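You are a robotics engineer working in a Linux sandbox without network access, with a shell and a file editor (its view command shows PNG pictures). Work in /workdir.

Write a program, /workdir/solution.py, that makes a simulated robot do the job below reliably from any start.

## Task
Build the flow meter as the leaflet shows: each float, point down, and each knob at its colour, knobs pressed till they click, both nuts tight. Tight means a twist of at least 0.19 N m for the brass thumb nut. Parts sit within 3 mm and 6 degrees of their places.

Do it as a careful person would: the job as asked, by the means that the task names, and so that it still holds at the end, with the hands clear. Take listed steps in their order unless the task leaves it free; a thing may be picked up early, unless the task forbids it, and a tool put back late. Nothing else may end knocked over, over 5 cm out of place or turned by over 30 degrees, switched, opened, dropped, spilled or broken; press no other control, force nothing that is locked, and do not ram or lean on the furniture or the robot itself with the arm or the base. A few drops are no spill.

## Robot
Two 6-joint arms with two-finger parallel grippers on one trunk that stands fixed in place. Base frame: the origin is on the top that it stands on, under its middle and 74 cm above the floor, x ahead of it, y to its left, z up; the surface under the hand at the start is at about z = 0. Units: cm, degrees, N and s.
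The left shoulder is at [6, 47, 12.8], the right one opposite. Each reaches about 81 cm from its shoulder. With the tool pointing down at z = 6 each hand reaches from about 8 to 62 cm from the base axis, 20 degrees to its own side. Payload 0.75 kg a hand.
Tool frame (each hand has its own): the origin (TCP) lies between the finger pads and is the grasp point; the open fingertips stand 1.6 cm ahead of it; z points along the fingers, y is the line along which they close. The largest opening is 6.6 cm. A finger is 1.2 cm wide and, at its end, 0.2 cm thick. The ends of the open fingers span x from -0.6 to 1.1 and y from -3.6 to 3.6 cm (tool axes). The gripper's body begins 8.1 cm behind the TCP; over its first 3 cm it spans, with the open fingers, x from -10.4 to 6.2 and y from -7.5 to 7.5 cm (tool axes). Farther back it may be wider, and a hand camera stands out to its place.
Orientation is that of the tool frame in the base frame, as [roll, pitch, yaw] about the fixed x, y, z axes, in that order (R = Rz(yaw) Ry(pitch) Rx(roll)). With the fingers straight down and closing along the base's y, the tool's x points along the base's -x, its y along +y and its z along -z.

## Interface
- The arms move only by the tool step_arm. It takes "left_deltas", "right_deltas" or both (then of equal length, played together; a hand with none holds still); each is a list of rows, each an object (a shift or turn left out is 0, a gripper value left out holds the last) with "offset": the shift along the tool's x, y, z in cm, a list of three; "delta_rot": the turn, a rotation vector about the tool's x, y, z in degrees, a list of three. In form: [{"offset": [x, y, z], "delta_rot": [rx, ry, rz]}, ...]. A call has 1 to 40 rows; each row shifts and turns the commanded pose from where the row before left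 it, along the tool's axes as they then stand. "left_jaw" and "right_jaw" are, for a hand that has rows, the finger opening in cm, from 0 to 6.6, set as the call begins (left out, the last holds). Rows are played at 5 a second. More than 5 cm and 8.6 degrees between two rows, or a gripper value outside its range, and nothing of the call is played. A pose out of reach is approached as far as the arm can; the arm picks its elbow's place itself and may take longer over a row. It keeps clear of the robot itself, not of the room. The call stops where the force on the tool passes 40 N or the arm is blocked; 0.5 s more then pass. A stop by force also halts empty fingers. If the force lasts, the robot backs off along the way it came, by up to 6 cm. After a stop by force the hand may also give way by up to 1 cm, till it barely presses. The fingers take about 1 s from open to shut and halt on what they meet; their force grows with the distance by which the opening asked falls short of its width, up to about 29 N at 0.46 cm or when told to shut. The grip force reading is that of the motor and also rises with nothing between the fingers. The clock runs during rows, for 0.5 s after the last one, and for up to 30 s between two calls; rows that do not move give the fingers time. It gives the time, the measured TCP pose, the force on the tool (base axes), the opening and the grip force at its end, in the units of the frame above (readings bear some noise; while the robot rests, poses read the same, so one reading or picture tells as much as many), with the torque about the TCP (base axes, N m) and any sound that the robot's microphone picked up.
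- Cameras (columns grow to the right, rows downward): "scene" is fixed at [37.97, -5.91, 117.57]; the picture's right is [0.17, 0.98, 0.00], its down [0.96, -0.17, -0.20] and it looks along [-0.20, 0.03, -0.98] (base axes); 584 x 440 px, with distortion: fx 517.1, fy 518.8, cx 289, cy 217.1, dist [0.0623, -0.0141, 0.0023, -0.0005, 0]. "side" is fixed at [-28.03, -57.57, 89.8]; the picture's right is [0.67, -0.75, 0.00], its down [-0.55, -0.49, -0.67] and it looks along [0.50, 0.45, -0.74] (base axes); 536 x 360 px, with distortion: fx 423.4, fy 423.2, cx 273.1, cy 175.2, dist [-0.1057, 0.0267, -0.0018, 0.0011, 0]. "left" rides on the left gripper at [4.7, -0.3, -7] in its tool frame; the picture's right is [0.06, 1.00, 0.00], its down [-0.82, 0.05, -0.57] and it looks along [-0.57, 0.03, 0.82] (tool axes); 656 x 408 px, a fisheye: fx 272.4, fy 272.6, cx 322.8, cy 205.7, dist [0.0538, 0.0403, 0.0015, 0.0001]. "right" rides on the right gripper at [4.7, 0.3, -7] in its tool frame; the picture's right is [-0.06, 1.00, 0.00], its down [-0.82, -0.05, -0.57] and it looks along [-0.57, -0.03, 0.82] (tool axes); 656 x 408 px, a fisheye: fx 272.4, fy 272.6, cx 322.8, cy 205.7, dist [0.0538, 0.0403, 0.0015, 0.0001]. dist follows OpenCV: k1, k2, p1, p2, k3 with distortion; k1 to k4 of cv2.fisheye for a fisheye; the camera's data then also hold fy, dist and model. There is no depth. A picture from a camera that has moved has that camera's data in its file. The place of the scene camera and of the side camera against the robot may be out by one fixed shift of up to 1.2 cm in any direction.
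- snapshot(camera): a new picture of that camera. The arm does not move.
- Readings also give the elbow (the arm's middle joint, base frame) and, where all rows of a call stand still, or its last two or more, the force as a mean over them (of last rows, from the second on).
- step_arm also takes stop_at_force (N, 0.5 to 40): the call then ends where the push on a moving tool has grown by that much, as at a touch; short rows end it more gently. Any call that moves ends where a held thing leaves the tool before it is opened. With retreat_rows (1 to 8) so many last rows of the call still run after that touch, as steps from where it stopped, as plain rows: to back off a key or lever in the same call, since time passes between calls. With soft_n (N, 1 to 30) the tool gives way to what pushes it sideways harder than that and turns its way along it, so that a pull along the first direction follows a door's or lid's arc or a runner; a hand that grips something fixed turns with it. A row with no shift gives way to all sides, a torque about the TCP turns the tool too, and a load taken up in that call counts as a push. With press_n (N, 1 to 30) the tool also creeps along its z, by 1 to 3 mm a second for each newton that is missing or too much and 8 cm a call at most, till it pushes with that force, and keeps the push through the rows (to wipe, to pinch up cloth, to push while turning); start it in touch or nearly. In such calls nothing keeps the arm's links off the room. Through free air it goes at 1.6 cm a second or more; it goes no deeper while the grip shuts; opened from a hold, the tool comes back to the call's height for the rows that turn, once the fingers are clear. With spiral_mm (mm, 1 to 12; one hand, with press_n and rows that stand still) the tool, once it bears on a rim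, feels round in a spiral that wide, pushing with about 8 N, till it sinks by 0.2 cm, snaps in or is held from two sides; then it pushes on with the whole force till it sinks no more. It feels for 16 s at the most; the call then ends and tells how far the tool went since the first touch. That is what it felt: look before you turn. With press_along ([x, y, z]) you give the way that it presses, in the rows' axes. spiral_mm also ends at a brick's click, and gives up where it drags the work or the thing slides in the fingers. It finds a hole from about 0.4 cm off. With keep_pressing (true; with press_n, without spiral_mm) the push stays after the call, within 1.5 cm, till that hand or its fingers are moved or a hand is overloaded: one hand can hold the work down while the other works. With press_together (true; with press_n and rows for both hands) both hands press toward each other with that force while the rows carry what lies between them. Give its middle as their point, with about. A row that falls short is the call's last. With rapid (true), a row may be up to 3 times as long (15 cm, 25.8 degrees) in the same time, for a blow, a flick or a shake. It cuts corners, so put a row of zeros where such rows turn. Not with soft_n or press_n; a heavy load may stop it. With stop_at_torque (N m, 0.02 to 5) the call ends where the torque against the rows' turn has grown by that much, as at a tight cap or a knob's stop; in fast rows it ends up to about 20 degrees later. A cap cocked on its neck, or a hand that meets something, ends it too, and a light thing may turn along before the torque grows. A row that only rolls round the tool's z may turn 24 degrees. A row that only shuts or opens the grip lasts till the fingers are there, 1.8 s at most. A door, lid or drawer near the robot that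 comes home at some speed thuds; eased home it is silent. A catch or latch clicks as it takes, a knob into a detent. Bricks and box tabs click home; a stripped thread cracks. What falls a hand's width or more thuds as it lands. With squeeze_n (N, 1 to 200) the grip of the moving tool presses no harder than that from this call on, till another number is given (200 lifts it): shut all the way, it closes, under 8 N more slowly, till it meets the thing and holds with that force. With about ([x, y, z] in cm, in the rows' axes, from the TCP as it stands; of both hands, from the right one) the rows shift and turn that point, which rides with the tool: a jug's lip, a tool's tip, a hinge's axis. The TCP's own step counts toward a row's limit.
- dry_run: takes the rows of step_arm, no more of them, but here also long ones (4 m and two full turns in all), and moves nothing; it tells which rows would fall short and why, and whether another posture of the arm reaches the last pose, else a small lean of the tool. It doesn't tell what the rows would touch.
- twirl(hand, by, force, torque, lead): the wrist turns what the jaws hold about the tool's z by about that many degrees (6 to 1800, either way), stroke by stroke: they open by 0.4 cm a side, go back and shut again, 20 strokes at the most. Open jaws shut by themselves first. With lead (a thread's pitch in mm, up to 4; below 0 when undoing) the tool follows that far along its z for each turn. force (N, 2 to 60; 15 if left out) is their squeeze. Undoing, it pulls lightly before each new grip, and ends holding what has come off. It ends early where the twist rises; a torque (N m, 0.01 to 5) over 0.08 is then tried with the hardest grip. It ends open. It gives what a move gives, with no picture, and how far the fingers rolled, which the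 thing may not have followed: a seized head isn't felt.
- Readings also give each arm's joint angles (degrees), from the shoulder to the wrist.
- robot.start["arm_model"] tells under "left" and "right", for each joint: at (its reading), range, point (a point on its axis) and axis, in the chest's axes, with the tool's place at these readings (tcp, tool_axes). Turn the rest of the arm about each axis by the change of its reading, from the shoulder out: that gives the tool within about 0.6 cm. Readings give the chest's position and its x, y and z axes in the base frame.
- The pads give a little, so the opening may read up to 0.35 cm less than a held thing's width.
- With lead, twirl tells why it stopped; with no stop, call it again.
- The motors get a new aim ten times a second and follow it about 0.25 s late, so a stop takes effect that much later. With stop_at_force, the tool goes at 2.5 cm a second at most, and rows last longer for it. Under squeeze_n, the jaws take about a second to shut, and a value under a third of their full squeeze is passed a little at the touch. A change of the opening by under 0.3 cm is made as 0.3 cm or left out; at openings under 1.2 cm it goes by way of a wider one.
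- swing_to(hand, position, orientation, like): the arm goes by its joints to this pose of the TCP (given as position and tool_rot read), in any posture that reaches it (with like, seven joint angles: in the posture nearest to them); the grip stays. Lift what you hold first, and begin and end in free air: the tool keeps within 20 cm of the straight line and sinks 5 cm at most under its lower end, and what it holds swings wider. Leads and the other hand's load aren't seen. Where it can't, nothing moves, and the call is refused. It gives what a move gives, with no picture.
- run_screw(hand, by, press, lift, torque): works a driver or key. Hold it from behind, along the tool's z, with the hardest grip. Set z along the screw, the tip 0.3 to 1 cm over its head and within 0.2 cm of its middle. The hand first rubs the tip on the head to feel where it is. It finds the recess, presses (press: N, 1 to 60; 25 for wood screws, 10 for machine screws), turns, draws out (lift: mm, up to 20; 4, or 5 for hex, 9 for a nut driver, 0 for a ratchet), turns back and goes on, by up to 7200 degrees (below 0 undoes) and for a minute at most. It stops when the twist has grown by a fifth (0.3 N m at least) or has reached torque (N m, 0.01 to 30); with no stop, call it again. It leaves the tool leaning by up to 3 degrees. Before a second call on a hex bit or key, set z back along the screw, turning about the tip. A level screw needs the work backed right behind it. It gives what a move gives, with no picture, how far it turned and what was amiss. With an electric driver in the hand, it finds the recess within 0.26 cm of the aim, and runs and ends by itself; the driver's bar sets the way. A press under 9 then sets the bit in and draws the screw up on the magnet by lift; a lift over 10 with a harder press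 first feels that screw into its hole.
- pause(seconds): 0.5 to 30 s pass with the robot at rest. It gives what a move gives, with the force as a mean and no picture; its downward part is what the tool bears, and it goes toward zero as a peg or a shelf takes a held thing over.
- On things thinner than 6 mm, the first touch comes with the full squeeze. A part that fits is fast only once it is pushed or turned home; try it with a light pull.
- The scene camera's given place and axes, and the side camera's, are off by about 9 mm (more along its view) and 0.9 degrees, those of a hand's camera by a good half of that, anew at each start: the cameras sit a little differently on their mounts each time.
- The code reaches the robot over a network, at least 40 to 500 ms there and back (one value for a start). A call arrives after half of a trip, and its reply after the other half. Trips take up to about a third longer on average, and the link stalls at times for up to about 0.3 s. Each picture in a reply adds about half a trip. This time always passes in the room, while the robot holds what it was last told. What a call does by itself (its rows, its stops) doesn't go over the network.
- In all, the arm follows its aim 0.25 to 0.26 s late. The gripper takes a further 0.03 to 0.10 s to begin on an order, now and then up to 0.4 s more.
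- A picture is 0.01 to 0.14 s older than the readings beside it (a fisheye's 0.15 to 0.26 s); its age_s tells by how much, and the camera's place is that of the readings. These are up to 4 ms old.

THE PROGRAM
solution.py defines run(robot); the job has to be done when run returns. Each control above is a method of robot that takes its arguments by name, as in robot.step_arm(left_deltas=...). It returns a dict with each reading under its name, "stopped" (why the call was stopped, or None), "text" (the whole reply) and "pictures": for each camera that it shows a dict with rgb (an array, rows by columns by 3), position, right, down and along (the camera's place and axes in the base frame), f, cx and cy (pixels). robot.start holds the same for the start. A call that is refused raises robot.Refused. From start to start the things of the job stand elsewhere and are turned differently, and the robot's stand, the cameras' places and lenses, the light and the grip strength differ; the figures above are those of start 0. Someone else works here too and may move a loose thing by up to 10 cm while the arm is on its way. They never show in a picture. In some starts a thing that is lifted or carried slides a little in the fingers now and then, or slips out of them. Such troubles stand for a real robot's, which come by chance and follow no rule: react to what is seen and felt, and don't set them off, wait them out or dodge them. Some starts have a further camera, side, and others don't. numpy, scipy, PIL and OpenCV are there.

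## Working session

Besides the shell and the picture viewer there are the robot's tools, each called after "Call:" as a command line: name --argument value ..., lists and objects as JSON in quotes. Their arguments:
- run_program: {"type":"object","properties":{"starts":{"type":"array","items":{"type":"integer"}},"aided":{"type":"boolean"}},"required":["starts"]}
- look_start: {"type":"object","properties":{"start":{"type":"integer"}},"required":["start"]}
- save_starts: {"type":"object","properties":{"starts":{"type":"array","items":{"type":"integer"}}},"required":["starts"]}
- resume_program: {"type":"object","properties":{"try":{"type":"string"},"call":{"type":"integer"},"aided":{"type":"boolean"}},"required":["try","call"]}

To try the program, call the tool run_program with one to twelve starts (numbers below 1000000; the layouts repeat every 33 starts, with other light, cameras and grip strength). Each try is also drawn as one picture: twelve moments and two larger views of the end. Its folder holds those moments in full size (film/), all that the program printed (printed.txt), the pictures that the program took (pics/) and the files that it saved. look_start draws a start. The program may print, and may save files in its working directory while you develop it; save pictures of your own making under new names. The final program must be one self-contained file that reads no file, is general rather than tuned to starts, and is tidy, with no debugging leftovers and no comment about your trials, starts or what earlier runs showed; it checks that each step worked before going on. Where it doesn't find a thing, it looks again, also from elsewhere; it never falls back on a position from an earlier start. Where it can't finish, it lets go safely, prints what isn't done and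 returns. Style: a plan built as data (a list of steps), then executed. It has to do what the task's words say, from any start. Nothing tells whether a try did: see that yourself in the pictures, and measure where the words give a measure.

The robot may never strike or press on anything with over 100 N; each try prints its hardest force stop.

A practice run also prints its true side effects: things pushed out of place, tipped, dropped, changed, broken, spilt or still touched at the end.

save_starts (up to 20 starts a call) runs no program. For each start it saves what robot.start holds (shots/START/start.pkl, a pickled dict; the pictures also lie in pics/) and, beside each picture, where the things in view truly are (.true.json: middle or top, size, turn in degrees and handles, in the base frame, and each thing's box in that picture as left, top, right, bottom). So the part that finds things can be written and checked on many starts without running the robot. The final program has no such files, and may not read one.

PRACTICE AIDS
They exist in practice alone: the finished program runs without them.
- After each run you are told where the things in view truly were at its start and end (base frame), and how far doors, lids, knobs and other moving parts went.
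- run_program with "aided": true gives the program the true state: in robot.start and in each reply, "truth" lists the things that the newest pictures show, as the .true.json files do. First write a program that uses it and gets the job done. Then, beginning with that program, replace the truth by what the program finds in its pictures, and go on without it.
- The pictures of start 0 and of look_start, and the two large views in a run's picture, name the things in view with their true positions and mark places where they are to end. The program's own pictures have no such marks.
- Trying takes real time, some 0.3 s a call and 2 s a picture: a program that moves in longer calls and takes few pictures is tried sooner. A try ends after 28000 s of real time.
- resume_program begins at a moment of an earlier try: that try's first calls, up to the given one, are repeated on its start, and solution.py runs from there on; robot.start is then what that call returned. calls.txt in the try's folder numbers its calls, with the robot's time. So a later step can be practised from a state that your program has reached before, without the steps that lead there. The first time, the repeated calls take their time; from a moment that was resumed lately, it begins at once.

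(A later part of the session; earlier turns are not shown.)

```bash
cd /workdir && cat src/80_skills.py
```

```text
# ---------------------------------------------------------------- seeing parts from the hand

@dataclass
class Load:
    """A held part, its pose in the tool's frame, and the opening at which it is held."""
    part: Thing
    pose: np.ndarray
    width: float


def rack_of(bench, part):
    return next(rack for rack in bench.things if any(shape is part.shape for shape, _ in RACKED.get(rack.shape, ())))


def move_rack(bench, rack, where):
    for part in bench.things:
        if part.state == "racked" and rack_of(bench, part) is rack:
            part.pose = where @ inverse(rack.pose) @ part.pose
    rack.pose = where


def locate(bench, view, part, shift, least):
    """A resting part's pose as one picture shows it. One that stands in a rack is located by the rack."""
    hiders = solids_of(bench.standing(part))
    if part.state == "racked":
        rack = rack_of(bench, part)
        spread = play_of((shift, shift, 0.05), (0.1, 0.1, 1))
        found = fit(rack.shape, rack.pose, [view], spread, solids_of(bench.standing(rack)), 300)
        log(f"  rack {found.support:.2f}/{found.count:.0f} {twist_of(inverse(rack.pose) @ found.pose)}")
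        if found.support > 0.55:
            move_rack(bench, rack, found.pose)
            leans = (0, -4, 4) if part.shape is PLATE else (0,)  # it may have tipped over in its slot
            found = best_of(fit(part.shape, part.pose @ pose(R=turn(Y, lean)), [view], play_of((0.05, 0.05, 0.03), 1), hiders)
                            for lean in leans)
            log(f"  {part.shape.name} {found.support:.2f}/{found.count:.0f} {twist_of(inverse(part.pose) @ found.pose)}")
            return found.pose if found.count else part.pose
    found = fit(part.shape, part.pose, [view], resting_play(part.shape, part.pose, shift, 3), hiders, 300)
    log(f"  {part.shape.name} {found.support:.2f}/{found.count:.0f} {twist_of(inverse(part.pose) @ found.pose)}", part, found.pose)
    if found.support < least * part.shape.clarity:
        raise Lost(f"the {part.shape.name} is not where it was")
    return found.pose if found.support > 0.4 * part.shape.clarity else part.pose


def check_way_round(bench, view, part):
    """Makes sure that a small part, whose ends look much alike from afar, is not taken by its foot for its top."""
    hiders = solids_of(bench.standing(part))
    as_thought, reversed_ = (fit(part.shape, where, [view], resting_play(part.shape, where, 0.3, 4), hiders, 600)
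                             for where in (part.pose, part.shape.flipped(part.pose)))
    log(f"  way round {as_thought.support:.2f}/{as_thought.count:.0f} {reversed_.support:.2f}/{reversed_.count:.0f} {reversed_.evidence - as_thought.evidence:.1f}")
    if reversed_.evidence > as_thought.evidence + 2:
        part.pose = reversed_.pose
        raise Trouble(f"the {part.shape.name} is the other way round")


def centred(shape, grip):
    """A part's pose in the tool's frame once the pads have set it straight between them."""
    across = unit(Y - grip[:3, 2] * grip[1, 2]) if shape.is_round else grip[:3, 0] * np.sign(grip[1, 0])
    straight = pose(PAD, turn(np.cross(across, Y), np.degrees(1))) @ pose(-PAD) @ grip
    return shifted(straight, -straight[1, 3] * Y)


def swung_by(grip, angle):
    return pose(PAD, turn(Y, angle)) @ pose(-PAD) @ grip


def is_end_on(view, shape, where):
    """Whether a rod is seen along its axis, where its whole outline would fit any short edge."""
    return shape.is_reversible and abs(unit(apply(inverse(where), view.camera[:3, 3]) - shape.middle)[2]) > 0.975


def sight_load(bench, view, arm):
    """Corrects the held part's pose in the tool's frame; it may have slid down or swung between the pads."""
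    load, hiders = arm.load, solids_of(bench.standing())
    feel_load(arm)
    if load.part.shape is PLATE:  # seen edge on, it shows neither slide nor swing
        return
    down = unit(-view.tool[2, :3] * [1, 0, 1])
    plumb = pose(PAD, np.array([np.cross(Y, down), Y, down]).T)
    shape = replace(STOPPER, paint=ANY) if load.part.shape is STOPPER else load.part.shape  # dark in the hand's shadow

    def fitted(slid, swung, along=0.25, swing=3.0):
        grip = shifted(swung_by(load.pose, swung), slid * down)
        spread = play_of((0.08, 0.04, along), (0.3, swing, 0.3), inverse(grip) @ plumb)
        return fit(shape, view.tool @ grip, [view], spread, hiders, 500)

    near = fitted(0, 0, 0.06, 1.5)
    far = best_of(fitted(slid, 0) for slid in (-0.5, 0, 0.5, 1, 1.5))
    if max(near.support, far.support) < 0.5:
        swings = [fitted(slid, swung, 0.3, 4) for slid in (0, 0.8) for swung in range(-60, 61, 10)]
        far = best_of([far, *(found for found in swings if not is_end_on(view, shape, found.pose))])
    for found in (near, far):
        log(f"  load {found.support:.2f}/{found.count:.0f} {twist_of(inverse(view.tool @ plumb) @ found.pose @ inverse(load.pose) @ plumb)} w {arm.opening}", load.part, found.pose)
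    found = far if far.score > near.score + 0.1 else near
    if found.support > min(0.45, 0.2 + 2 * near.support):
        load.pose = inverse(view.tool) @ found.pose


def has_slipped(arm):
    return arm.opening < 0.3 * arm.load.width


def feel_load(arm):
    if has_slipped(arm):
        raise Lost(f"the {arm.load.part.shape.name} has slipped out of the fingers")


def sight_meter_again(bench, view):
    """The correction that takes the meter to where this picture shows it."""
    hiders = solids_of([*bench.standing(bench.meter), *bench.held(*bench.arms)])
    found = fit(METER, bench.meter.pose, [view], play_of(0.12 if view.arm.load else 0.25, 0.3), hiders, 300)
    log(f"  meter {found.support:.2f}/{found.count:.0f} {twist_of(inverse(bench.meter.pose) @ found.pose)}")
    return found.pose @ inverse(bench.meter.pose) if found.support > 0.5 else pose()


# ---------------------------------------------------------------- picking and placing

TIP = np.array([0.2, 0, FINGERTIP])


def raised(arm, tool, height):
    """Joint angles for a tool pose lifted by a height."""
    q = arm.joints_for(shifted(tool, height * Z))
    if arm.leeway(q) < 0:
        raise Trouble(f"the {arm.side} arm can't reach")
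    return q


def draw_from_foot(arm):
    """Draws a part that reaches into the drum round the arm's foot out of it, where it would catch on the way up."""
    balls = filling(arm.load.part.shape, arm.pose @ arm.load.pose)
    away = (balls[:, :3] - arm.shoulder) * [1, 1, 0]
    within = DRUM_RADIUS + balls[:, 3] - norm(away, axis=1)
    if within.max() > 1:
        arm.slide(shifted(arm.pose, within.max() * unit(away[within.argmax()]) + 0.6 * Z), step=0.4)


def pick(bench, move):
    part, arm = move.part, move.arm
    part.pose = move.start
    bench.travel(arm, raised(arm, part.pose @ inverse(move.grip), LIFT), jaw=move.opening)
    view = bench.look(arm)
    located = locate(bench, view, part, 0.3, 0.45)
    if part.shape in LOOSE and part.shape is not STOPPER:
        check_way_round(bench, view, part)
    part.pose = located
    goal = part.pose @ inverse(move.grip)
    arm.slide(shifted(goal, 1.5 * Z))
    arm.settle(shifted(goal, 1.5 * Z), 0.2)
    arm.slide(goal, step=0.4)
    arm.settle(goal, 0.12)
    part.pose = locate(bench, bench.look(arm), part, 0.15, 0.2)
    arm.grip(0)
    log(f"  grip off {twist_of(inverse(move.grip) @ inverse(arm.pose) @ part.pose)} width {arm.opening} force {arm.reply[arm.side + '_gripper_force']}")
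    if arm.opening < 0.12:
        part.state = "missing"
        raise Lost(f"the grip missed the {part.shape.name}")
    part.state, arm.load = "held", Load(part, centred(part.shape, inverse(arm.pose) @ part.pose), arm.opening)
    draw_from_foot(arm)
    arm.slide(shifted(arm.pose, LIFT * Z))
    sight_load(bench, bench.look(arm), arm)
    if bench.gap(arm, bench.balls(arm)) < 0.3:
        bench.rise(arm)


def height_over(arm, goal):
    """How far the held part is above a pose."""
    return (arm.pose @ arm.load.pose)[2, 3] - goal[2, 3]


def over(arm, goal, height):
    """The tool's pose that holds the part at a height above a pose."""
    return shifted(goal, height * Z) @ inverse(arm.load.pose)


def suited(bench, arm, place):
    """The place, turned as suits the present grip best."""
    part = arm.load.part
    costs = put_costs(bench, arm, part, place, arm.load.pose[None])[0]
    if not np.isfinite(costs).any():
        raise Trouble(f"the {part.shape.name} is held awkwardly")
    return replace(place, pose=alike(part.shape, place.pose)[costs.argmin()])


def line_up(bench, arm, place):
    """Brings the held part down over its place by stages; gives the place as the hand's camera sees it."""
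    bench.travel(arm, raised(arm, over(arm, place.pose, 0), place.entry + 2.5))
    for height in (1.0, 0.3):
        view, grip = bench.look(arm), arm.load.pose
        sight_load(bench, view, arm)
        if differ(grip, arm.load.pose, 0.3, 4):
            return line_up(bench, arm, suited(bench, arm, place))
        goal = (sight_meter_again(bench, view) if place.entry else pose()) @ place.pose
        arm.slide(over(arm, goal, place.entry + height), step=0.4)
    return goal


def bear_down(arm, goal, height, force=2.5):
    """Lowers the held part to a height over a pose with a light force (N); tells whether it got there."""
    for _ in range(5):
        above = height_over(arm, goal) - height
        if above > 0:
            arm.push(-force * Z, arm.load.pose[:3, 3], -min(above + 0.05, 0.3) * Z)
            report(arm, goal, f"borne {force}")
        if height_over(arm, goal) - height > above - 0.06:
            break
    return height_over(arm, goal) < height


def enter(bench, arm, goal, entry):
    """Sets the part's foot into or over what takes it; after a miss it allows for the hand's drift, and searches round."""
    depth, drift = min(entry, 0.75), np.zeros(3)
    for aside in (0 * X, 0 * X, 0 * X, *(0.1 * turn(Z, np.arange(180, 900, 144)) @ X)):
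        aim = shifted(goal, aside - drift)
        arm.settle(over(arm, aim, entry + 0.25), 0.06, arm.load.pose[:3, 3])
        report(arm, goal, "settled")
        arm.slide(over(arm, aim, entry - depth), step=0.3, learn=0)
        report(arm, goal, "plunged")
        drift += 0.5 * (np.clip((arm.pose @ arm.load.pose - aim)[:3, 3], -0.2, 0.2) * [1, 1, 0] - drift)
        if bear_down(arm, goal, entry - 0.6 * depth) and norm((arm.pose @ arm.load.pose - goal)[:2, 3]) < 0.7:
            return
        arm.slide(over(arm, goal, entry + 0.8), learn=0)
        sight_load(bench, bench.look(arm), arm)
    raise Trouble(f"the {arm.load.part.shape.name} does not go in")


def bring_home(bench, arm, goal):
    """Takes the part the last of the way down to its seat."""
    if not bear_down(arm, goal, 0.1) and not bear_down(arm, goal, 0.25, 6):
        arm.push(-1 * Z, arm.load.pose[:3, 3])
    if abs(height_over(arm, goal)) > 0.45:
        sight_load(bench, bench.look(arm), arm)
    if height_over(arm, goal) > 0.45:
        raise Trouble(f"the {arm.load.part.shape.name} does not come to rest on its seat")


def let_go(arm, where, state, aside=(0, 0, 0)):
    feel_load(arm)
    part, arm.load = arm.load.part, None
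    part.pose, part.state = where, state
    step = arm.joints_for(shifted(arm.pose, aside)) - arm.joints
    arm.play([arm.corrected(arm.command) + step + SLACK * np.clip(step / 0.1, -1, 1)], release_opening(part.shape))


def set_down(bench, arm, place):
    """Stands or lays the held part on the mat."""
    goal = line_up(bench, arm, place)
    arm.settle(over(arm, goal, 0.25), 0.15)
    arm.slide(over(arm, goal, -0.05), step=0.2, learn=0)
    bear_down(arm, goal, -0.1, 1.5)
    report(arm, goal, "down")
    let_go(arm, goal, "loose")
    bench.rise(arm)


def insert(bench, arm, step, place):
    goal = line_up(bench, arm, place)
    enter(bench, arm, goal, place.entry)
    if height_over(arm, goal) > 0.6:
        arm.slide(over(arm, goal, 0.1), learn=0)
        report(arm, goal, "lowered")
    if not step.fall and height_over(arm, goal) > 0.2:
        bring_home(bench, arm, goal)
    report(arm, goal, "release")
    let_go(arm, goal @ inverse(place.pose) @ step.seat_in(bench.meter), "released", place.aside)
    bench.rise(arm)


def report(arm, seat, what):
    heard = [line for line in arm.reply["text"].splitlines() if line.startswith(("heard", "the ", "stopped"))]
    rel = twist_of(inverse(seat) @ arm.pose @ arm.load.pose)[:5] if arm.load else apply(inverse(seat) @ arm.pose, TIP)
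    log(f"  {what} {rel} F {arm.reply[arm.side + '_contact_force']} {arm.opening} {heard or ''}")


# ---------------------------------------------------------------- the backing plate

def post_witness(bench, witness, where):
    """Sends a free hand to where its camera has the back of the plate at this pose, or else its face, in view."""
    options = postures_facing(witness, apply(where, 2.5 * Z), np.arange(0, 61, 10.0), np.arange(18, 34, 3.0))
    space = bench.space(witness, hand_balls(0), added=[Thing(PLATE, where), bench.unseen])
    options = options[space.clearance(options) > 2.8]
    if not len(options):
        raise Trouble("the free hand can't get a view of the slot")
    rays = (inverse(bench.meter.pose) @ witness.tool_at(options) @ witness.mount)[:, :3, 3] - (SLOT_X, 0, DECK)
    back, up = unit(rays[:, :2])[:, 0], unit(rays)[:, 2]
    costs = (np.abs(np.maximum(back, -0.5 * back) - 0.68) + np.abs(up - 0.52) + norm(rays, axis=1) / 100
             + np.abs(options[:, 3]) / 500)
    bench.travel(witness, *options[np.argsort(costs)[:12]], jaw=0)
    log(f"  witness {len(options)} {witness.joints} ray {(inverse(bench.meter.pose) @ witness.pose @ witness.mount)[:3, 3] - (SLOT_X, 0, DECK)}")


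def sight_plate(bench, arm, skew):
    """Corrects the held plate's pose by the other hand's camera, to which the meter seems moved by skew."""
    view = bench.look(bench.other(arm))
    feel_load(arm)
    guess, hiders = skew @ arm.pose @ arm.load.pose, solids_of(bench.standing())
    spread = play_of((0.1, 0.1, 0.3), (2.5, 0.4, 0.4), pose(apply(inverse(arm.load.pose), PAD)))
    near, far = (fit(PLATE, shifted(guess, -slid * Z), [view], spread, hiders, 1500) for slid in (0, 0.9))
    found = far if far.score > near.score + 0.05 else near
    log(f"  plate {found.support:.2f}/{found.count:.0f} {twist_of(inverse(guess) @ found.pose)}", arm.load.part, inverse(skew) @ found.pose)
    if found.support > 0.4:
        arm.load.pose = inverse(skew @ arm.pose) @ found.pose


def left_corner(bench, arm):
    """The held plate's lower left corner in the meter's frame."""
    corners = apply(inverse(bench.meter.pose) @ arm.pose @ arm.load.pose, [(0, -7, 0), (0, 7, 0)])
    return corners[corners[:, 1].argmax()]


def slot_in(bench, arm, step, place):
    """Sets the slanted plate's low corner into the slot and draws it to the slot's end, so that the rest falls in."""
    back, left = bench.meter.pose[:3, :2].T
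    bench.travel(arm, raised(arm, over(arm, place.pose, 0), place.entry + 2.5))
    post_witness(bench, bench.other(arm), place.pose)
    skew = sight_meter_again(bench, bench.look(bench.other(arm)))
    for behind, short in ((0, 0.35), (0, 0.35), (-0.1, 0.5), (0.1, 0.5), (-0.2, 0.35), (0.2, 0.35)):
        start = shifted(place.pose, behind * back - short * left)
        sight_plate(bench, arm, skew)
        arm.slide(over(arm, start, place.entry + 0.5), step=0.4)
        sight_plate(bench, arm, skew)
        arm.settle(over(arm, start, place.entry + 0.25), 0.06, arm.load.pose[:3, 3])
        log(f"  settled {left_corner(bench, arm)}")
        arm.slide(over(arm, start, -0.15), step=0.3, learn=0)
        log(f"  plunged {left_corner(bench, arm)}")
        for _ in range(3):
            corner = apply(inverse(arm.pose) @ bench.meter.pose, left_corner(bench, arm))
            arm.push(1.5 * left - 2.5 * Z, corner, 0.15 * left - 0.2 * Z)
            log(f"  drawn {left_corner(bench, arm)}")
        sight_plate(bench, arm, skew)
        _, along, height = left_corner(bench, arm)
        log(f"  seen {left_corner(bench, arm)}")
        if height < DECK - 0.45 and 6.7 < along < 7.3:
            break
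        arm.slide(shifted(arm.pose, 1.8 * Z), learn=0)
    else:
        raise Trouble("the backing plate does not go into its slot")
    let_go(arm, step.seat_in(bench.meter), "released", place.aside)
    bench.rise(arm)


def leans_back(bench, arm, plate):
    post_witness(bench, arm, plate.pose)
    view = bench.look(arm)
    seat = sight_meter_again(bench, view) @ plate.pose
    spread, hiders = play_of((0.05, 0.08, 0.05), (0.3, 1, 0.3)), solids_of(bench.standing(plate))
    found = best_of(fit(PLATE, seat @ pose(R=turn(Y, lean)), [view], spread, hiders, 400) for lean in (0, 3))
    log(f"  lean {found.support:.2f}/{found.count:.0f} {twist_of(inverse(seat) @ found.pose)}", plate, plate.pose @ inverse(seat) @ found.pose)
    return found.support > 0.4 and twist_of(inverse(seat) @ found.pose)[4] > 1.5


def nudge(bench, arm, plate, depth):
    """Brings the shut fingertips from behind to a depth within where the plate's back is when it stands upright."""
    back, balls = plate.pose[:3, 0], hand_balls(0)
    yaw, lean, roll, y = grid(np.arange(105, 256, 15), np.arange(30, 71, 10), np.arange(0, 360, 15), (-5.5, 0, 5.5))
    tools = plate.pose @ pose(X + y[:, None] * Y + 7 * Z, downward(yaw, lean) @ turn(Z, roll)) @ pose(-TIP)
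    gaps = (solids_of([plate]).distance(apply(tools, balls[:, :3]), 9.0) - balls[:, 3]).min(1)
    tools = (pose(-(gaps + depth)[:, None] * back) @ tools)[gaps > 0.52]
    q = arm.joints_for(np.array([shifted(tools, 1.5 * back), tools]))
    room = bench.space(arm, balls, [plate]).clearance(np.where(arm.leeway(q)[..., None] > 4, q, np.nan)).min(0)
    best = np.argmax(np.minimum(room, 0.8) - np.nan_to_num(np.abs(q[0, :, 3:]) @ [1, 0, 0.3]) / 300)
    if room[best] < 0.2:
        raise Trouble("no hand can get at the backing plate")
    bench.travel(arm, q[0, best], jaw=0)
    for away in (0.8, 0.4, 0):
        arm.slide(shifted(tools[best], away * back), step=0.2)
    log(f"  nudge room {room[best]:.2f} {q[0, best]} {(arm.pose - tools[best])[:3, 3]} {apply(inverse(plate.pose) @ arm.pose, TIP)}")
    arm.slide(shifted(tools[best], 2 * back))


def stand_upright(bench, plate):
    """Looks whether the plate has come to lean back in its slot, and if so tips it forward."""
    arm = min(bench.arms, key=lambda arm: norm(arm.shoulder - plate.middle))
    bench.park(bench.other(arm))
    for depth in (0.0, 0.15, 0.3, 0.45):
        if not leans_back(bench, arm, plate):
            return
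        nudge(bench, arm, plate, depth)
    raise Trouble("the backing plate leans back in its slot")


# ---------------------------------------------------------------- pressing knobs and tightening nuts

def hand_over(bench, part, height, opening, leans):
    """The arm, and its joint angles, that best put the fingertips at a height on a placed part's axis."""
    grips = pose(FINGERTIP * Z) @ inverse(pose(height * Z, downward(0, leans)))
    costs = np.array([hold_costs(bench, arm, part, Place(part.pose), grips, opening, 2.5) for arm in bench.arms])
    if not np.isfinite(costs).any():
        raise Trouble(f"no hand can get at the {part.shape.name}")
    k, g, s = np.unravel_index(costs.argmin(), costs.shape)
    bench.park(bench.other(bench.arms[k]))
    return bench.arms[k], alike(part.shape, part.pose)[s] @ inverse(grips[g])


def click(bench, knob):
    """Presses a knob with the shut fingertips till it is heard to click."""
    arm, tool = hand_over(bench, knob, knob.shape.height + 0.6, 0, np.arange(-45, 46, 7.5))
    tool = shifted(tool, apply(tool, FINGERTIP * Z) - apply(tool, TIP))
    bench.travel(arm, raised(arm, tool, 1.2), jaw=0)
    arm.settle(tool, 0.15, TIP)
    arm.sounds.clear()
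    for force in (6, 16, 22, 26, 30, 34, 38, 42):
        arm.push(-force * Z, TIP, -0.5 * Z * (force < 10))
        report(arm, knob.pose, f"press {force}")
        if arm.sounds or apply(inverse(knob.pose) @ arm.pose, TIP)[2] < knob.shape.height - 0.4:
            break
    bench.rise(arm)
    if not arm.sounds:
        raise Trouble(f"the {knob.shape.name} does not click")


STROKE = 140  # to either side of the wrist's middle
PITCH = 0.1
BEARING_TWIST, TIGHT_TWIST, AIMED_TWIST = 0.08, 0.19, 0.24  # N m


def tighten(bench, nut):
    """Runs a nut down its rod in strokes of the wrist, and goes on in small steps once it bears."""
    arm, tool = hand_over(bench, nut, 0.75, pick_opening(NUT), [0])
    tool = arm.tool_at(arm.joints_for(tool) * (1 - ROLL) - STROKE * ROLL)
    bench.travel(arm, raised(arm, tool, 2.5), jaw=pick_opening(NUT))
    seen = sight_nut(bench, arm, nut)
    tool[:2, 3] = seen[:2]
    arm.slide(tool, step=0.4)
    free_turn = 360 * (seen[2] - nut.pose[2, 3] - 0.13) / PITCH
    frictions, twists, bearing_grips = [0.09] * 3, [0.0] * 3, 0
    for _ in range(16):
        arm.settle(tool, 0.08)
        arm.grip(0)
        small_steps = 0
        if free_turn > 2 * STROKE:
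            frictions.append(arm.roll(2 * STROKE))
            free_turn -= 2 * STROKE
        while arm.joints[5] < STROKE - 5 and small_steps < 10 and sorted(twists)[-3] < AIMED_TWIST:
            bearing = max(twists[-4:]) > BEARING_TWIST
            small_steps += bearing
            twists.append(arm.roll(min(5 if bearing else 35, STROKE - arm.joints[5])) - np.median(frictions))
        arm.grip(pick_opening(NUT))
        log(f"  stroke {arm.joints[5]:.0f} {frictions[3:]} {np.round(twists[-14:], 2)} {apply(inverse(nut.pose) @ arm.pose, FINGERTIP * Z)}")
        bearing_grips += small_steps > 6
        if sorted(twists)[-3] >= AIMED_TWIST or bearing_grips == 5:
            break
        arm.roll(-STROKE - arm.joints[5])
    bench.rise(arm, 2.0)
    if sight_nut(bench, arm, nut)[2] > nut.pose[2, 3] + 0.2 or sorted(twists)[-3] < TIGHT_TWIST:
        raise Trouble("a nut does not come tight")


def sight_nut(bench, arm, nut):
    guess = shifted(nut.pose, 0.3 * Z)
    found = fit(NUT, guess, [bench.look(arm)], play_of((0.12, 0.12, 0.35), 0.5), solids_of(bench.standing(nut)), 600)
    log(f"  nut {found.support:.2f}/{found.count:.0f} {found.pose[:3, 3] - nut.pose[:3, 3]}", nut, found.pose)
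    if found.support < 0.4:
        nut.state = "loose"
        raise Lost("a nut is not on its rod")
    return found.pose[:3, 3]
```

```bash
cd /workdir && cat src/20_arm.py src/70_grips.py
```

```text
# ---------------------------------------------------------------- the arms

UPPER_ARM, FOREARM, HAND = np.array([6.0, 0.0, 30.0]), 30.0, 20.0
JOINT_LOW = np.array([-165, -95, 22, -110, 14, -170.0])
JOINT_HIGH = np.array([165, 66, 165, 110, 122, 170.0])
SLACK = np.array([0.2, 0.5, 0.3, 0.12, 0.17, 0.22])  # how far friction holds each joint behind its aim
STIFFNESS = np.array([43, 265, 227, 10.4, 37, 10.4])  # N m for each radian
ROLL = np.eye(6)[5]
WIDE_OPEN = 6.6


class Arm:
    """One arm with its gripper and camera.

    The joints' readings are off by constant offsets, and the shoulder is not
    quite where it is said to be; the calibration finds both. joints and pose
    are the corrected ones, and so are all goals.
    """

    def __init__(self, robot, side):
        self.robot, self.side = robot, side
        start = robot.start
        self.shoulder = np.add(start["arm_model"][side]["point"][1], start["chest position"])
        self.outward = np.sign(self.shoulder[1])
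        self.offsets, self.misplaced, self.sag = np.zeros(6), pose(), np.zeros(6)
        self.sounds = []
        self.read(start)
        self.given_mount = inverse(self.reading) @ camera_pose(start["pictures"][side])
        self.mount, self.seen_mount = self.given_mount, None
        self.command = self.reading
        self.jaw = self.opening
        self.load = None

    def links(self, q):
        """The elbow's and the wrist's places and the tool's pose at these joint angles."""
        q = np.moveaxis(np.asarray(q, float), -1, 0)
        upper = turn(Z, q[0]) @ turn(Y, q[1])
        fore = upper @ turn(Y, q[2] - 90)
        tool = fore @ turn(X, q[3]) @ turn(Y, q[4]) @ turn(X, q[5]) @ turn(Y, 90)
        elbow = self.shoulder + upper @ UPPER_ARM
        wrist = elbow + FOREARM * fore[..., 0]
        tool = pose(wrist + HAND * tool[..., 2], tool)
        return apply(self.misplaced, elbow), apply(self.misplaced, wrist), self.misplaced @ tool

    def tool_at(self, q):
        return self.links(q)[2]

    def joints_for(self, tool, spare=0.05):
        """Joint angles, elbow up, for tool poses; NaN where the arm has not this much length to spare."""
        tool = inverse(self.misplaced) @ tool
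        x, y, z = np.moveaxis(tool[..., :3, 3] - HAND * tool[..., :3, 2] - self.shoulder, -1, 0)
        far, upper = np.sqrt(x * x + y * y + z * z), norm(UPPER_ARM)
        short = far > upper + FOREARM - spare
        at_shoulder = np.arccos(np.clip((upper**2 + far**2 - FOREARM**2) / (2 * upper * far), -1, 1))
        at_elbow = np.arccos(np.clip((upper**2 + FOREARM**2 - far**2) / (2 * upper * FOREARM), -1, 1))
        crank = np.arctan2(UPPER_ARM[0], UPPER_ARM[2])
        a, b, c = np.degrees([np.arctan2(y, x), np.arctan2(np.hypot(x, y), z) - at_shoulder - crank,
                              np.pi - at_elbow + crank])
        M = np.swapaxes(turn(Z, a) @ turn(Y, b + c - 90), -1, -2) @ tool[..., :3, :3] @ turn(Y, -90)
        d, e, f = np.degrees([np.arctan2(M[..., 1, 0], -M[..., 2, 0]), np.arccos(np.clip(M[..., 0, 0], -1, 1)),
                              np.arctan2(M[..., 0, 1], M[..., 0, 2])])
        return np.where(short[..., None], np.nan, np.stack([a, b, c, d, e, f], -1))

    def leeway(self, q):
        """How far joint angles are from the nearest end of their range; below 0 out of reach."""
        return np.nan_to_num(np.minimum(q - JOINT_LOW, JOINT_HIGH - q).min(-1), nan=-99)

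    def read(self, reply):
        side = self.side
        R = Rotation.from_euler("xyz", reply[side + "_tool_rot"], degrees=True).as_matrix()
        self.reading = pose(reply[side + "_position"], R)
        self.opening = reply[side + "_grip_width"]
        self.reply = reply
        self.sounds += [line for line in reply["text"].splitlines() if line.startswith("heard")]

    def corrected(self, reading):
        """The true joint angles at a pose as the robot reads it."""
        return self.joints_for(self.misplaced @ reading, -np.inf) + self.offsets

    def as_read(self, q):
        return inverse(self.misplaced) @ self.tool_at(np.asarray(q) - self.offsets)

    @property
    def joints(self):
        return self.corrected(self.reading)

    @property
    def pose(self):
        return self.tool_at(self.joints)

    def divide(self, path, step, angle, eased=False):
        """The path from its first set of joint angles on, in legs of at most this step and angle."""
        if not np.isfinite(path).all():
            raise Trouble(f"the {self.side} arm is too short")
        legs = []
        for a, b in zip(path, path[1:]):
            poses = self.tool_at(np.linspace(a, b, 7))
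            moves = 6 * twist_of(inverse(poses[:-1]) @ poses[1:])
            count = max(norm(moves[:, :3], axis=1).max() / step, norm(moves[:, 3:], axis=1).max() / angle,
                        np.abs(b - a).max() / angle)
            parts = np.linspace(0, 1, int(1.5 * count + 3 if eased else count + 2))[1:, None]
            legs += list(a + (b - a) * (parts**2 * (3 - 2 * parts) if eased else parts))
        return np.array(legs)

    def rows(self, poses):
        """Rows that lead through these poses, to two decimals as the robot takes them, and the pose at their end."""
        rows, here = [], self.command
        for goal in poses:
            step = np.round(twist_of(inverse(here) @ goal), 2)
            rows.append({"offset": step[:3].tolist(), "delta_rot": step[3:].tolist()})
            here = here @ twist(step)
        return {self.side + "_deltas": rows}, here

    def can_reach(self, path):
        """Whether the robot itself finds that the arm can take these joint angles in turn."""
        rows = self.rows(self.as_read(self.divide([self.joints, *path], 15, 30)))[0]
        return "fall short" not in self.robot.dry_run(**rows)["text"]

    def send(self, goals, jaw=None):
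        """Plays a row for each pose, given as the robot reads it."""
        settings = {}
        if jaw is not None:
            self.jaw = settings[self.side + "_jaw"] = float(np.clip(jaw, 0, WIDE_OPEN))
        for first in range(0, len(goals), 40):
            rows, end = self.rows(goals[first:first + 40])
            self.read(self.robot.step_arm(**rows, **settings))
            why = self.reply["stopped"] or ("out of reach" if "out of reach" in self.reply["text"] else None)
            self.command = self.reading if why else end
            if why:
                raise Trouble(f"the {self.side} arm stopped: {why}")

    def play(self, aims, jaw=None):
        """Aims at each set of joint angles in turn."""
        self.send(self.as_read(self.divide([self.corrected(self.command), *aims], 4.5, 8.0)), jaw)

    def roll(self, by):
        """Turns the wrist alone; gives the twist (N m) that is read against a clockwise turn."""
        self.send(self.command @ pose(R=turn(Z, np.linspace(0, by, int(abs(by) / 20) + 2)[1:])))
        return self.reply[self.side + "_wrist_torque"][2]

    def follow(self, path, jaw=None, eased=False, learn=0.7):
        """Moves through joint angles, aiming beyond them by what each joint sags and sticks."""
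        path = self.divide([self.joints, *path], 3.5, 6.5, eased)
        heading = np.clip(np.diff(path, axis=0, prepend=[self.joints]) / 0.05, -1, 1)
        self.play(path + self.sag + SLACK * heading, jaw)
        self.sag = np.clip(self.sag + learn * np.abs(heading[-1]) * (path[-1] - self.joints), -2, 2)

    def slide(self, goal, step=0.8, learn=0.7):
        """Moves the tool on a straight line to a pose."""
        count = int(norm(goal[:3, 3] - self.pose[:3, 3]) / step) + 1
        self.follow(self.joints_for(between(self.pose, goal, np.linspace(0, 1, count + 1)[1:])), learn=learn)

    def settle(self, goal, tolerance, point=(0, 0, 1), tries=8):
        """Brings a point of the tool level with and over its place at the goal.

        Each try backs off a little and comes down again, so that friction
        holds every joint from the side from which it goes on.
        """
        q, lower = self.joints_for(np.array([goal, shifted(goal, -0.5 * Z)]))
        down = np.where(lower - q < -0.01, -1, 1)
        back = q - down * [0.3, 0.6, 0.7, 0.4, 0.5, 0.4]
        sag, heights = self.sag, []
        for count in range(tries):
            miss = apply(self.pose, point) - apply(goal, point)
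            heights.append(miss[2])
            if norm(miss * [1, 1, 0.5]) < tolerance * (1 + 0.1 * count):
                return
            if count > 2 and min(heights[-3:]) > 0.28 and self.reply[self.side + "_contact_force"][2] > 5:
                self.sag = sag
                raise Trouble(f"something is in the {self.side} hand's way")
            self.follow([back, q - 0.2 * down, q], learn=0.6)

    def push(self, force, point, shift=(0, 0, 0)):
        """Aims each joint at a shift of the tool, and beyond by as much as makes a point of it bear with a force (N)."""
        q = self.joints
        levers = (apply(self.tool_at(q + 0.01 * np.eye(6)), point) - apply(self.pose, point)) / np.radians(0.01)
        beyond = np.degrees(0.01 * levers @ force / STIFFNESS) + np.nan_to_num(self.joints_for(shifted(self.pose, shift)) - q)
        beyond += SLACK * np.clip(beyond / 0.2, -1, 1)
        self.play(np.linspace(self.corrected(self.command), q + self.sag + beyond, 4)[1:])

    def grip(self, jaw):
        self.send([self.command], jaw)

    def rest(self, seconds=0.5):
        self.read(self.robot.pause(seconds=seconds))


def camera_pose(picture):
    axes = np.array([picture["right"], picture["down"], picture["along"]], float).T
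    return pose(picture["position"], Rotation.from_matrix(axes).as_matrix())


# ---------------------------------------------------------------- choosing grips

PAD = np.array([0.1, 0, 1.0])  # the point of the tool that takes a part's hold
LIFT = 5.0
EASY, HARD = 5.5, 25  # costs from which a move is worth one, or two, stops on the way


@dataclass
class Place:
    """Where a part is let go, from how much higher it comes down, and how the hand steps aside as it opens."""
    pose: np.ndarray
    entry: float = 0.0
    aside: tuple = (0, 0, 0)


@dataclass
class Move:
    """One arm's way to carry a part: its pose in the tool's frame, on the table and at the end."""
    part: Thing
    arm: Arm
    grip: np.ndarray
    opening: float
    start: np.ndarray
    place: Place
    cost: float
    is_final: bool = True

    @property
    def tool(self):
        return self.start @ inverse(self.grip)


def grips_of(shape, cramped):
    """The poses that a part may have in the tool's frame, and what each gives up in safety."""
    leans = np.arange(-180, 180, 7.5) if shape.is_round else np.arange(-50, 51, 2.5)
    lean, across, out, hold = grid(leans, (0, -0.25, 0.3) if cramped else (0,), (0, 0.3) if cramped else (0,),
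                                   range(1 if shape.is_round and not cramped else len(shape.holds)))
    held = pose(np.array(shape.holds)[hold], downward(0 if shape.is_round else 90, lean))
    risks = 4 * (np.abs(across) + out) + (2 * hold if shape.is_round else 0.12 * held[:, 1, 3]**2)
    return pose(PAD + across[:, None] * X + out[:, None] * Z) @ inverse(held), risks


def alike(shape, where):
    """The poses in which a part looks as it does in this one."""
    if not shape.is_round:
        return where @ pose(R=turn(Z, [0, 180]))
    if not 10 < tilt_of(where) < 170:
        return where @ pose(R=turn(Z, np.arange(0, 360, 15)))
    turned_ = where @ pose(R=turn(Z, np.degrees(np.arctan2(where[2, 1], where[2, 0])) + np.array([0, 180])))
    return np.vstack([turned_, shape.flipped(turned_)]) if shape.is_reversible else turned_


def pick_opening(shape, cramped=False):
    return min(shape.width + (0.9 if cramped else 1.4), WIDE_OPEN)


def release_opening(shape):
    """Narrow, to guide what falls into place, but wider for a knob, which a passing finger could lift off its stem."""
    return max(shape.width + (1.3 if shape in KNOBS.values() else 0.7), 1.3)


def hold_costs(bench, arm, part, place, grips, opening, rise):
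    """For each grip and each like pose, how awkward it is to come down on a part that stands at a place."""
    tools = pose(place.aside) @ alike(part.shape, place.pose) @ inverse(grips)[:, None]
    costs = np.full(tools.shape[:2], np.inf)
    usable = tools[..., 2, 2] < -0.45
    q = arm.joints_for(np.array([shifted(tools[usable], height * Z) for height in (0, 1.2, 2.5, (2.5 + rise) / 2, rise)]))
    leeway = arm.leeway(q).min(0)
    space = bench.space(arm, hand_balls(opening), [part], parked(bench.other(arm)), [Thing(part.shape, place.pose)])
    gaps = space.clearance(np.where(leeway[:, None] > 0, q, np.nan)).min(0)
    awkward = (((180 - tilt_of(tools[usable])) / 22)**2 + (q[0, :, 5] / 110)**2 + (q[0, :, 3] / 50)**2
               + np.interp(leeway, (0, 3, 4.5, 8), (60, 12, 1.5, 0))
               + np.interp(gaps, (-0.5, -0.3, 0, 0.1, 0.25, 0.5), (120, 40, 9, 4, 1.2, 0)))
    costs[usable] = np.where(gaps > -0.5, awkward, np.inf)
    return costs


def put_costs(bench, arm, part, place, grips):
    return hold_costs(bench, arm, part, place, grips, release_opening(part.shape), place.entry + 2.5)


def least_cost(moves):
    return min([move.cost for move in moves], default=np.inf)


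def varied(moves, count):
    """The first so many moves, leaving out those that come to the part much as an earlier one does."""
    chosen, left = [], np.ones(len(moves), bool)
    approaches = np.array([[*move.tool[:3, :3].ravel(), move.arm.outward] for move in moves])
    while left.any() and len(chosen) < count:
        chosen.append(moves[left.argmax()])
        left &= norm(approaches - approaches[left.argmax()], axis=1) > 0.3
    return chosen


def moves_between(bench, part, start, place):
    """The ways in which one arm can take a part from a pose to a place, the best first."""
    starts, ends, moves = alike(part.shape, start), alike(part.shape, place.pose), []
    for cramped, arm in itertools.product((False, True), bench.arms):
        if cramped and least_cost(moves) < EASY:
            break
        (grips, risks), opening = grips_of(part.shape, cramped), pick_opening(part.shape, cramped)
        picks = hold_costs(bench, arm, part, Place(start), grips, opening, LIFT)
        grips, risks, picks = (values[np.isfinite(picks).any(1)] for values in (grips, risks, picks))
        if len(grips):
            puts = put_costs(bench, arm, part, place, grips)
            costs = 0.5 * picks + (puts.min(1) + risks + cramped)[:, None]
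            moves += [Move(part, arm, grips[g], opening, starts[s], replace(place, pose=ends[puts[g].argmin()]), costs[g, s])
                      for g, s in np.argwhere(np.isfinite(costs))]
    return varied(sorted(moves, key=lambda move: move.cost)[:2000], 20)


def stops_for(bench, part, lying):
    """Free places on the mat, between the arms, where a part may be stood or laid down."""
    shape, ways = part.shape, [pose()]
    if lying:
        rest = min(shape.lying, key=lambda rest: abs(tilt_of(rest) - tilt_of(part.pose)))
        ways = [flat(0, 0, 0, yaw) @ rest for yaw in range(0, 360, 45 if shape.is_round else 360)]
    x, y, yaw = grid(np.arange(10, 45, 2.0), np.arange(-24, 25, 2.0), (0,) if shape.is_round else (0, 45, 90, 135))
    spots = pose(np.column_stack([x, y, 0 * x]), turn(Z, yaw))
    balls = np.vstack([filling(shape, way) for way in ways])
    solids = solids_of([*bench.fixed[1:], *bench.standing(part)])
    gaps = (solids.distance(apply(spots, balls[:, :3]), 9.0) - balls[:, 3]).min(1)
    chosen = []
    for k in np.argsort(0.2 * np.abs(y) + 0.05 * x - np.minimum(gaps, 5)):
        if len(chosen) < 3 and gaps[k] > 1.2 and all(norm((spot - spots[k])[:3, 3]) > 7 for spot in chosen):
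            chosen.append(spots[k])
    return [Place(spot @ way) for spot in chosen for way in ways]


def relays(bench, part, place):
    """Moves to a stop on the mat, from which the other hand or another grip does better.

    A part that is far from upright may first have to be laid down another way round.
    """
    def followed_by(moves, onward):
        return [replace(move, cost=move.cost + onward + 2, is_final=False) for move in moves[:7] if np.isfinite(onward)]

    def moves_via(start, stop, onward):
        return followed_by(moves_between(bench, part, start, stop), onward) if np.isfinite(onward) else []

    stands = [(stop, least_cost(moves_between(bench, part, stop.pose, place))) for stop in stops_for(bench, part, False)]
    moves = [move for stand in stands for move in moves_via(part.pose, *stand)]
    if stands and part.shape.is_round and tilt_of(part.pose) > 10 and least_cost(moves) > HARD:
        lays = [(stop, moves_between(bench, part, part.pose, stop)) for stop in stops_for(bench, part, True)]
        for stop, there in sorted((lay for lay in lays if lay[1]), key=lambda lay: least_cost(lay[1]))[:8]:
            nearest = min(stands, key=lambda stand: norm((stand[0].pose - stop.pose)[:3, 3]))
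            moves += followed_by(there, least_cost(moves_via(stop.pose, *nearest)))
    return moves


def hides_its_ends(part):
    """Whether it is a knob on its side, which shows its top or its bore only once it is stood up."""
    return part.shape in KNOBS.values() and 10 < tilt_of(part.pose) < 170


def choose_move(bench, parts, place, whim):
    """The best move for any of these parts; the greater the whim, the likelier another one."""
    moves = [move for part in parts if not hides_its_ends(part) for move in moves_between(bench, part, part.pose, place)]
    if least_cost(moves) > EASY:
        moves += [move for part in parts if part.state == "loose" for move in relays(bench, part, place)]
    for move in sorted(moves, key=lambda move: move.cost + whim * bench.chance.random())[:30]:
        bench.park(bench.other(move.arm))
        above, there = move.arm.joints_for(np.array([shifted(move.tool, LIFT * Z), move.tool]))
        way = bench.way(move.arm, above, move.opening)
        if way and move.arm.can_reach([*way, there]):
            return move
    raise Trouble(f"no hand can take the {parts[0].shape.name} to its place")
```

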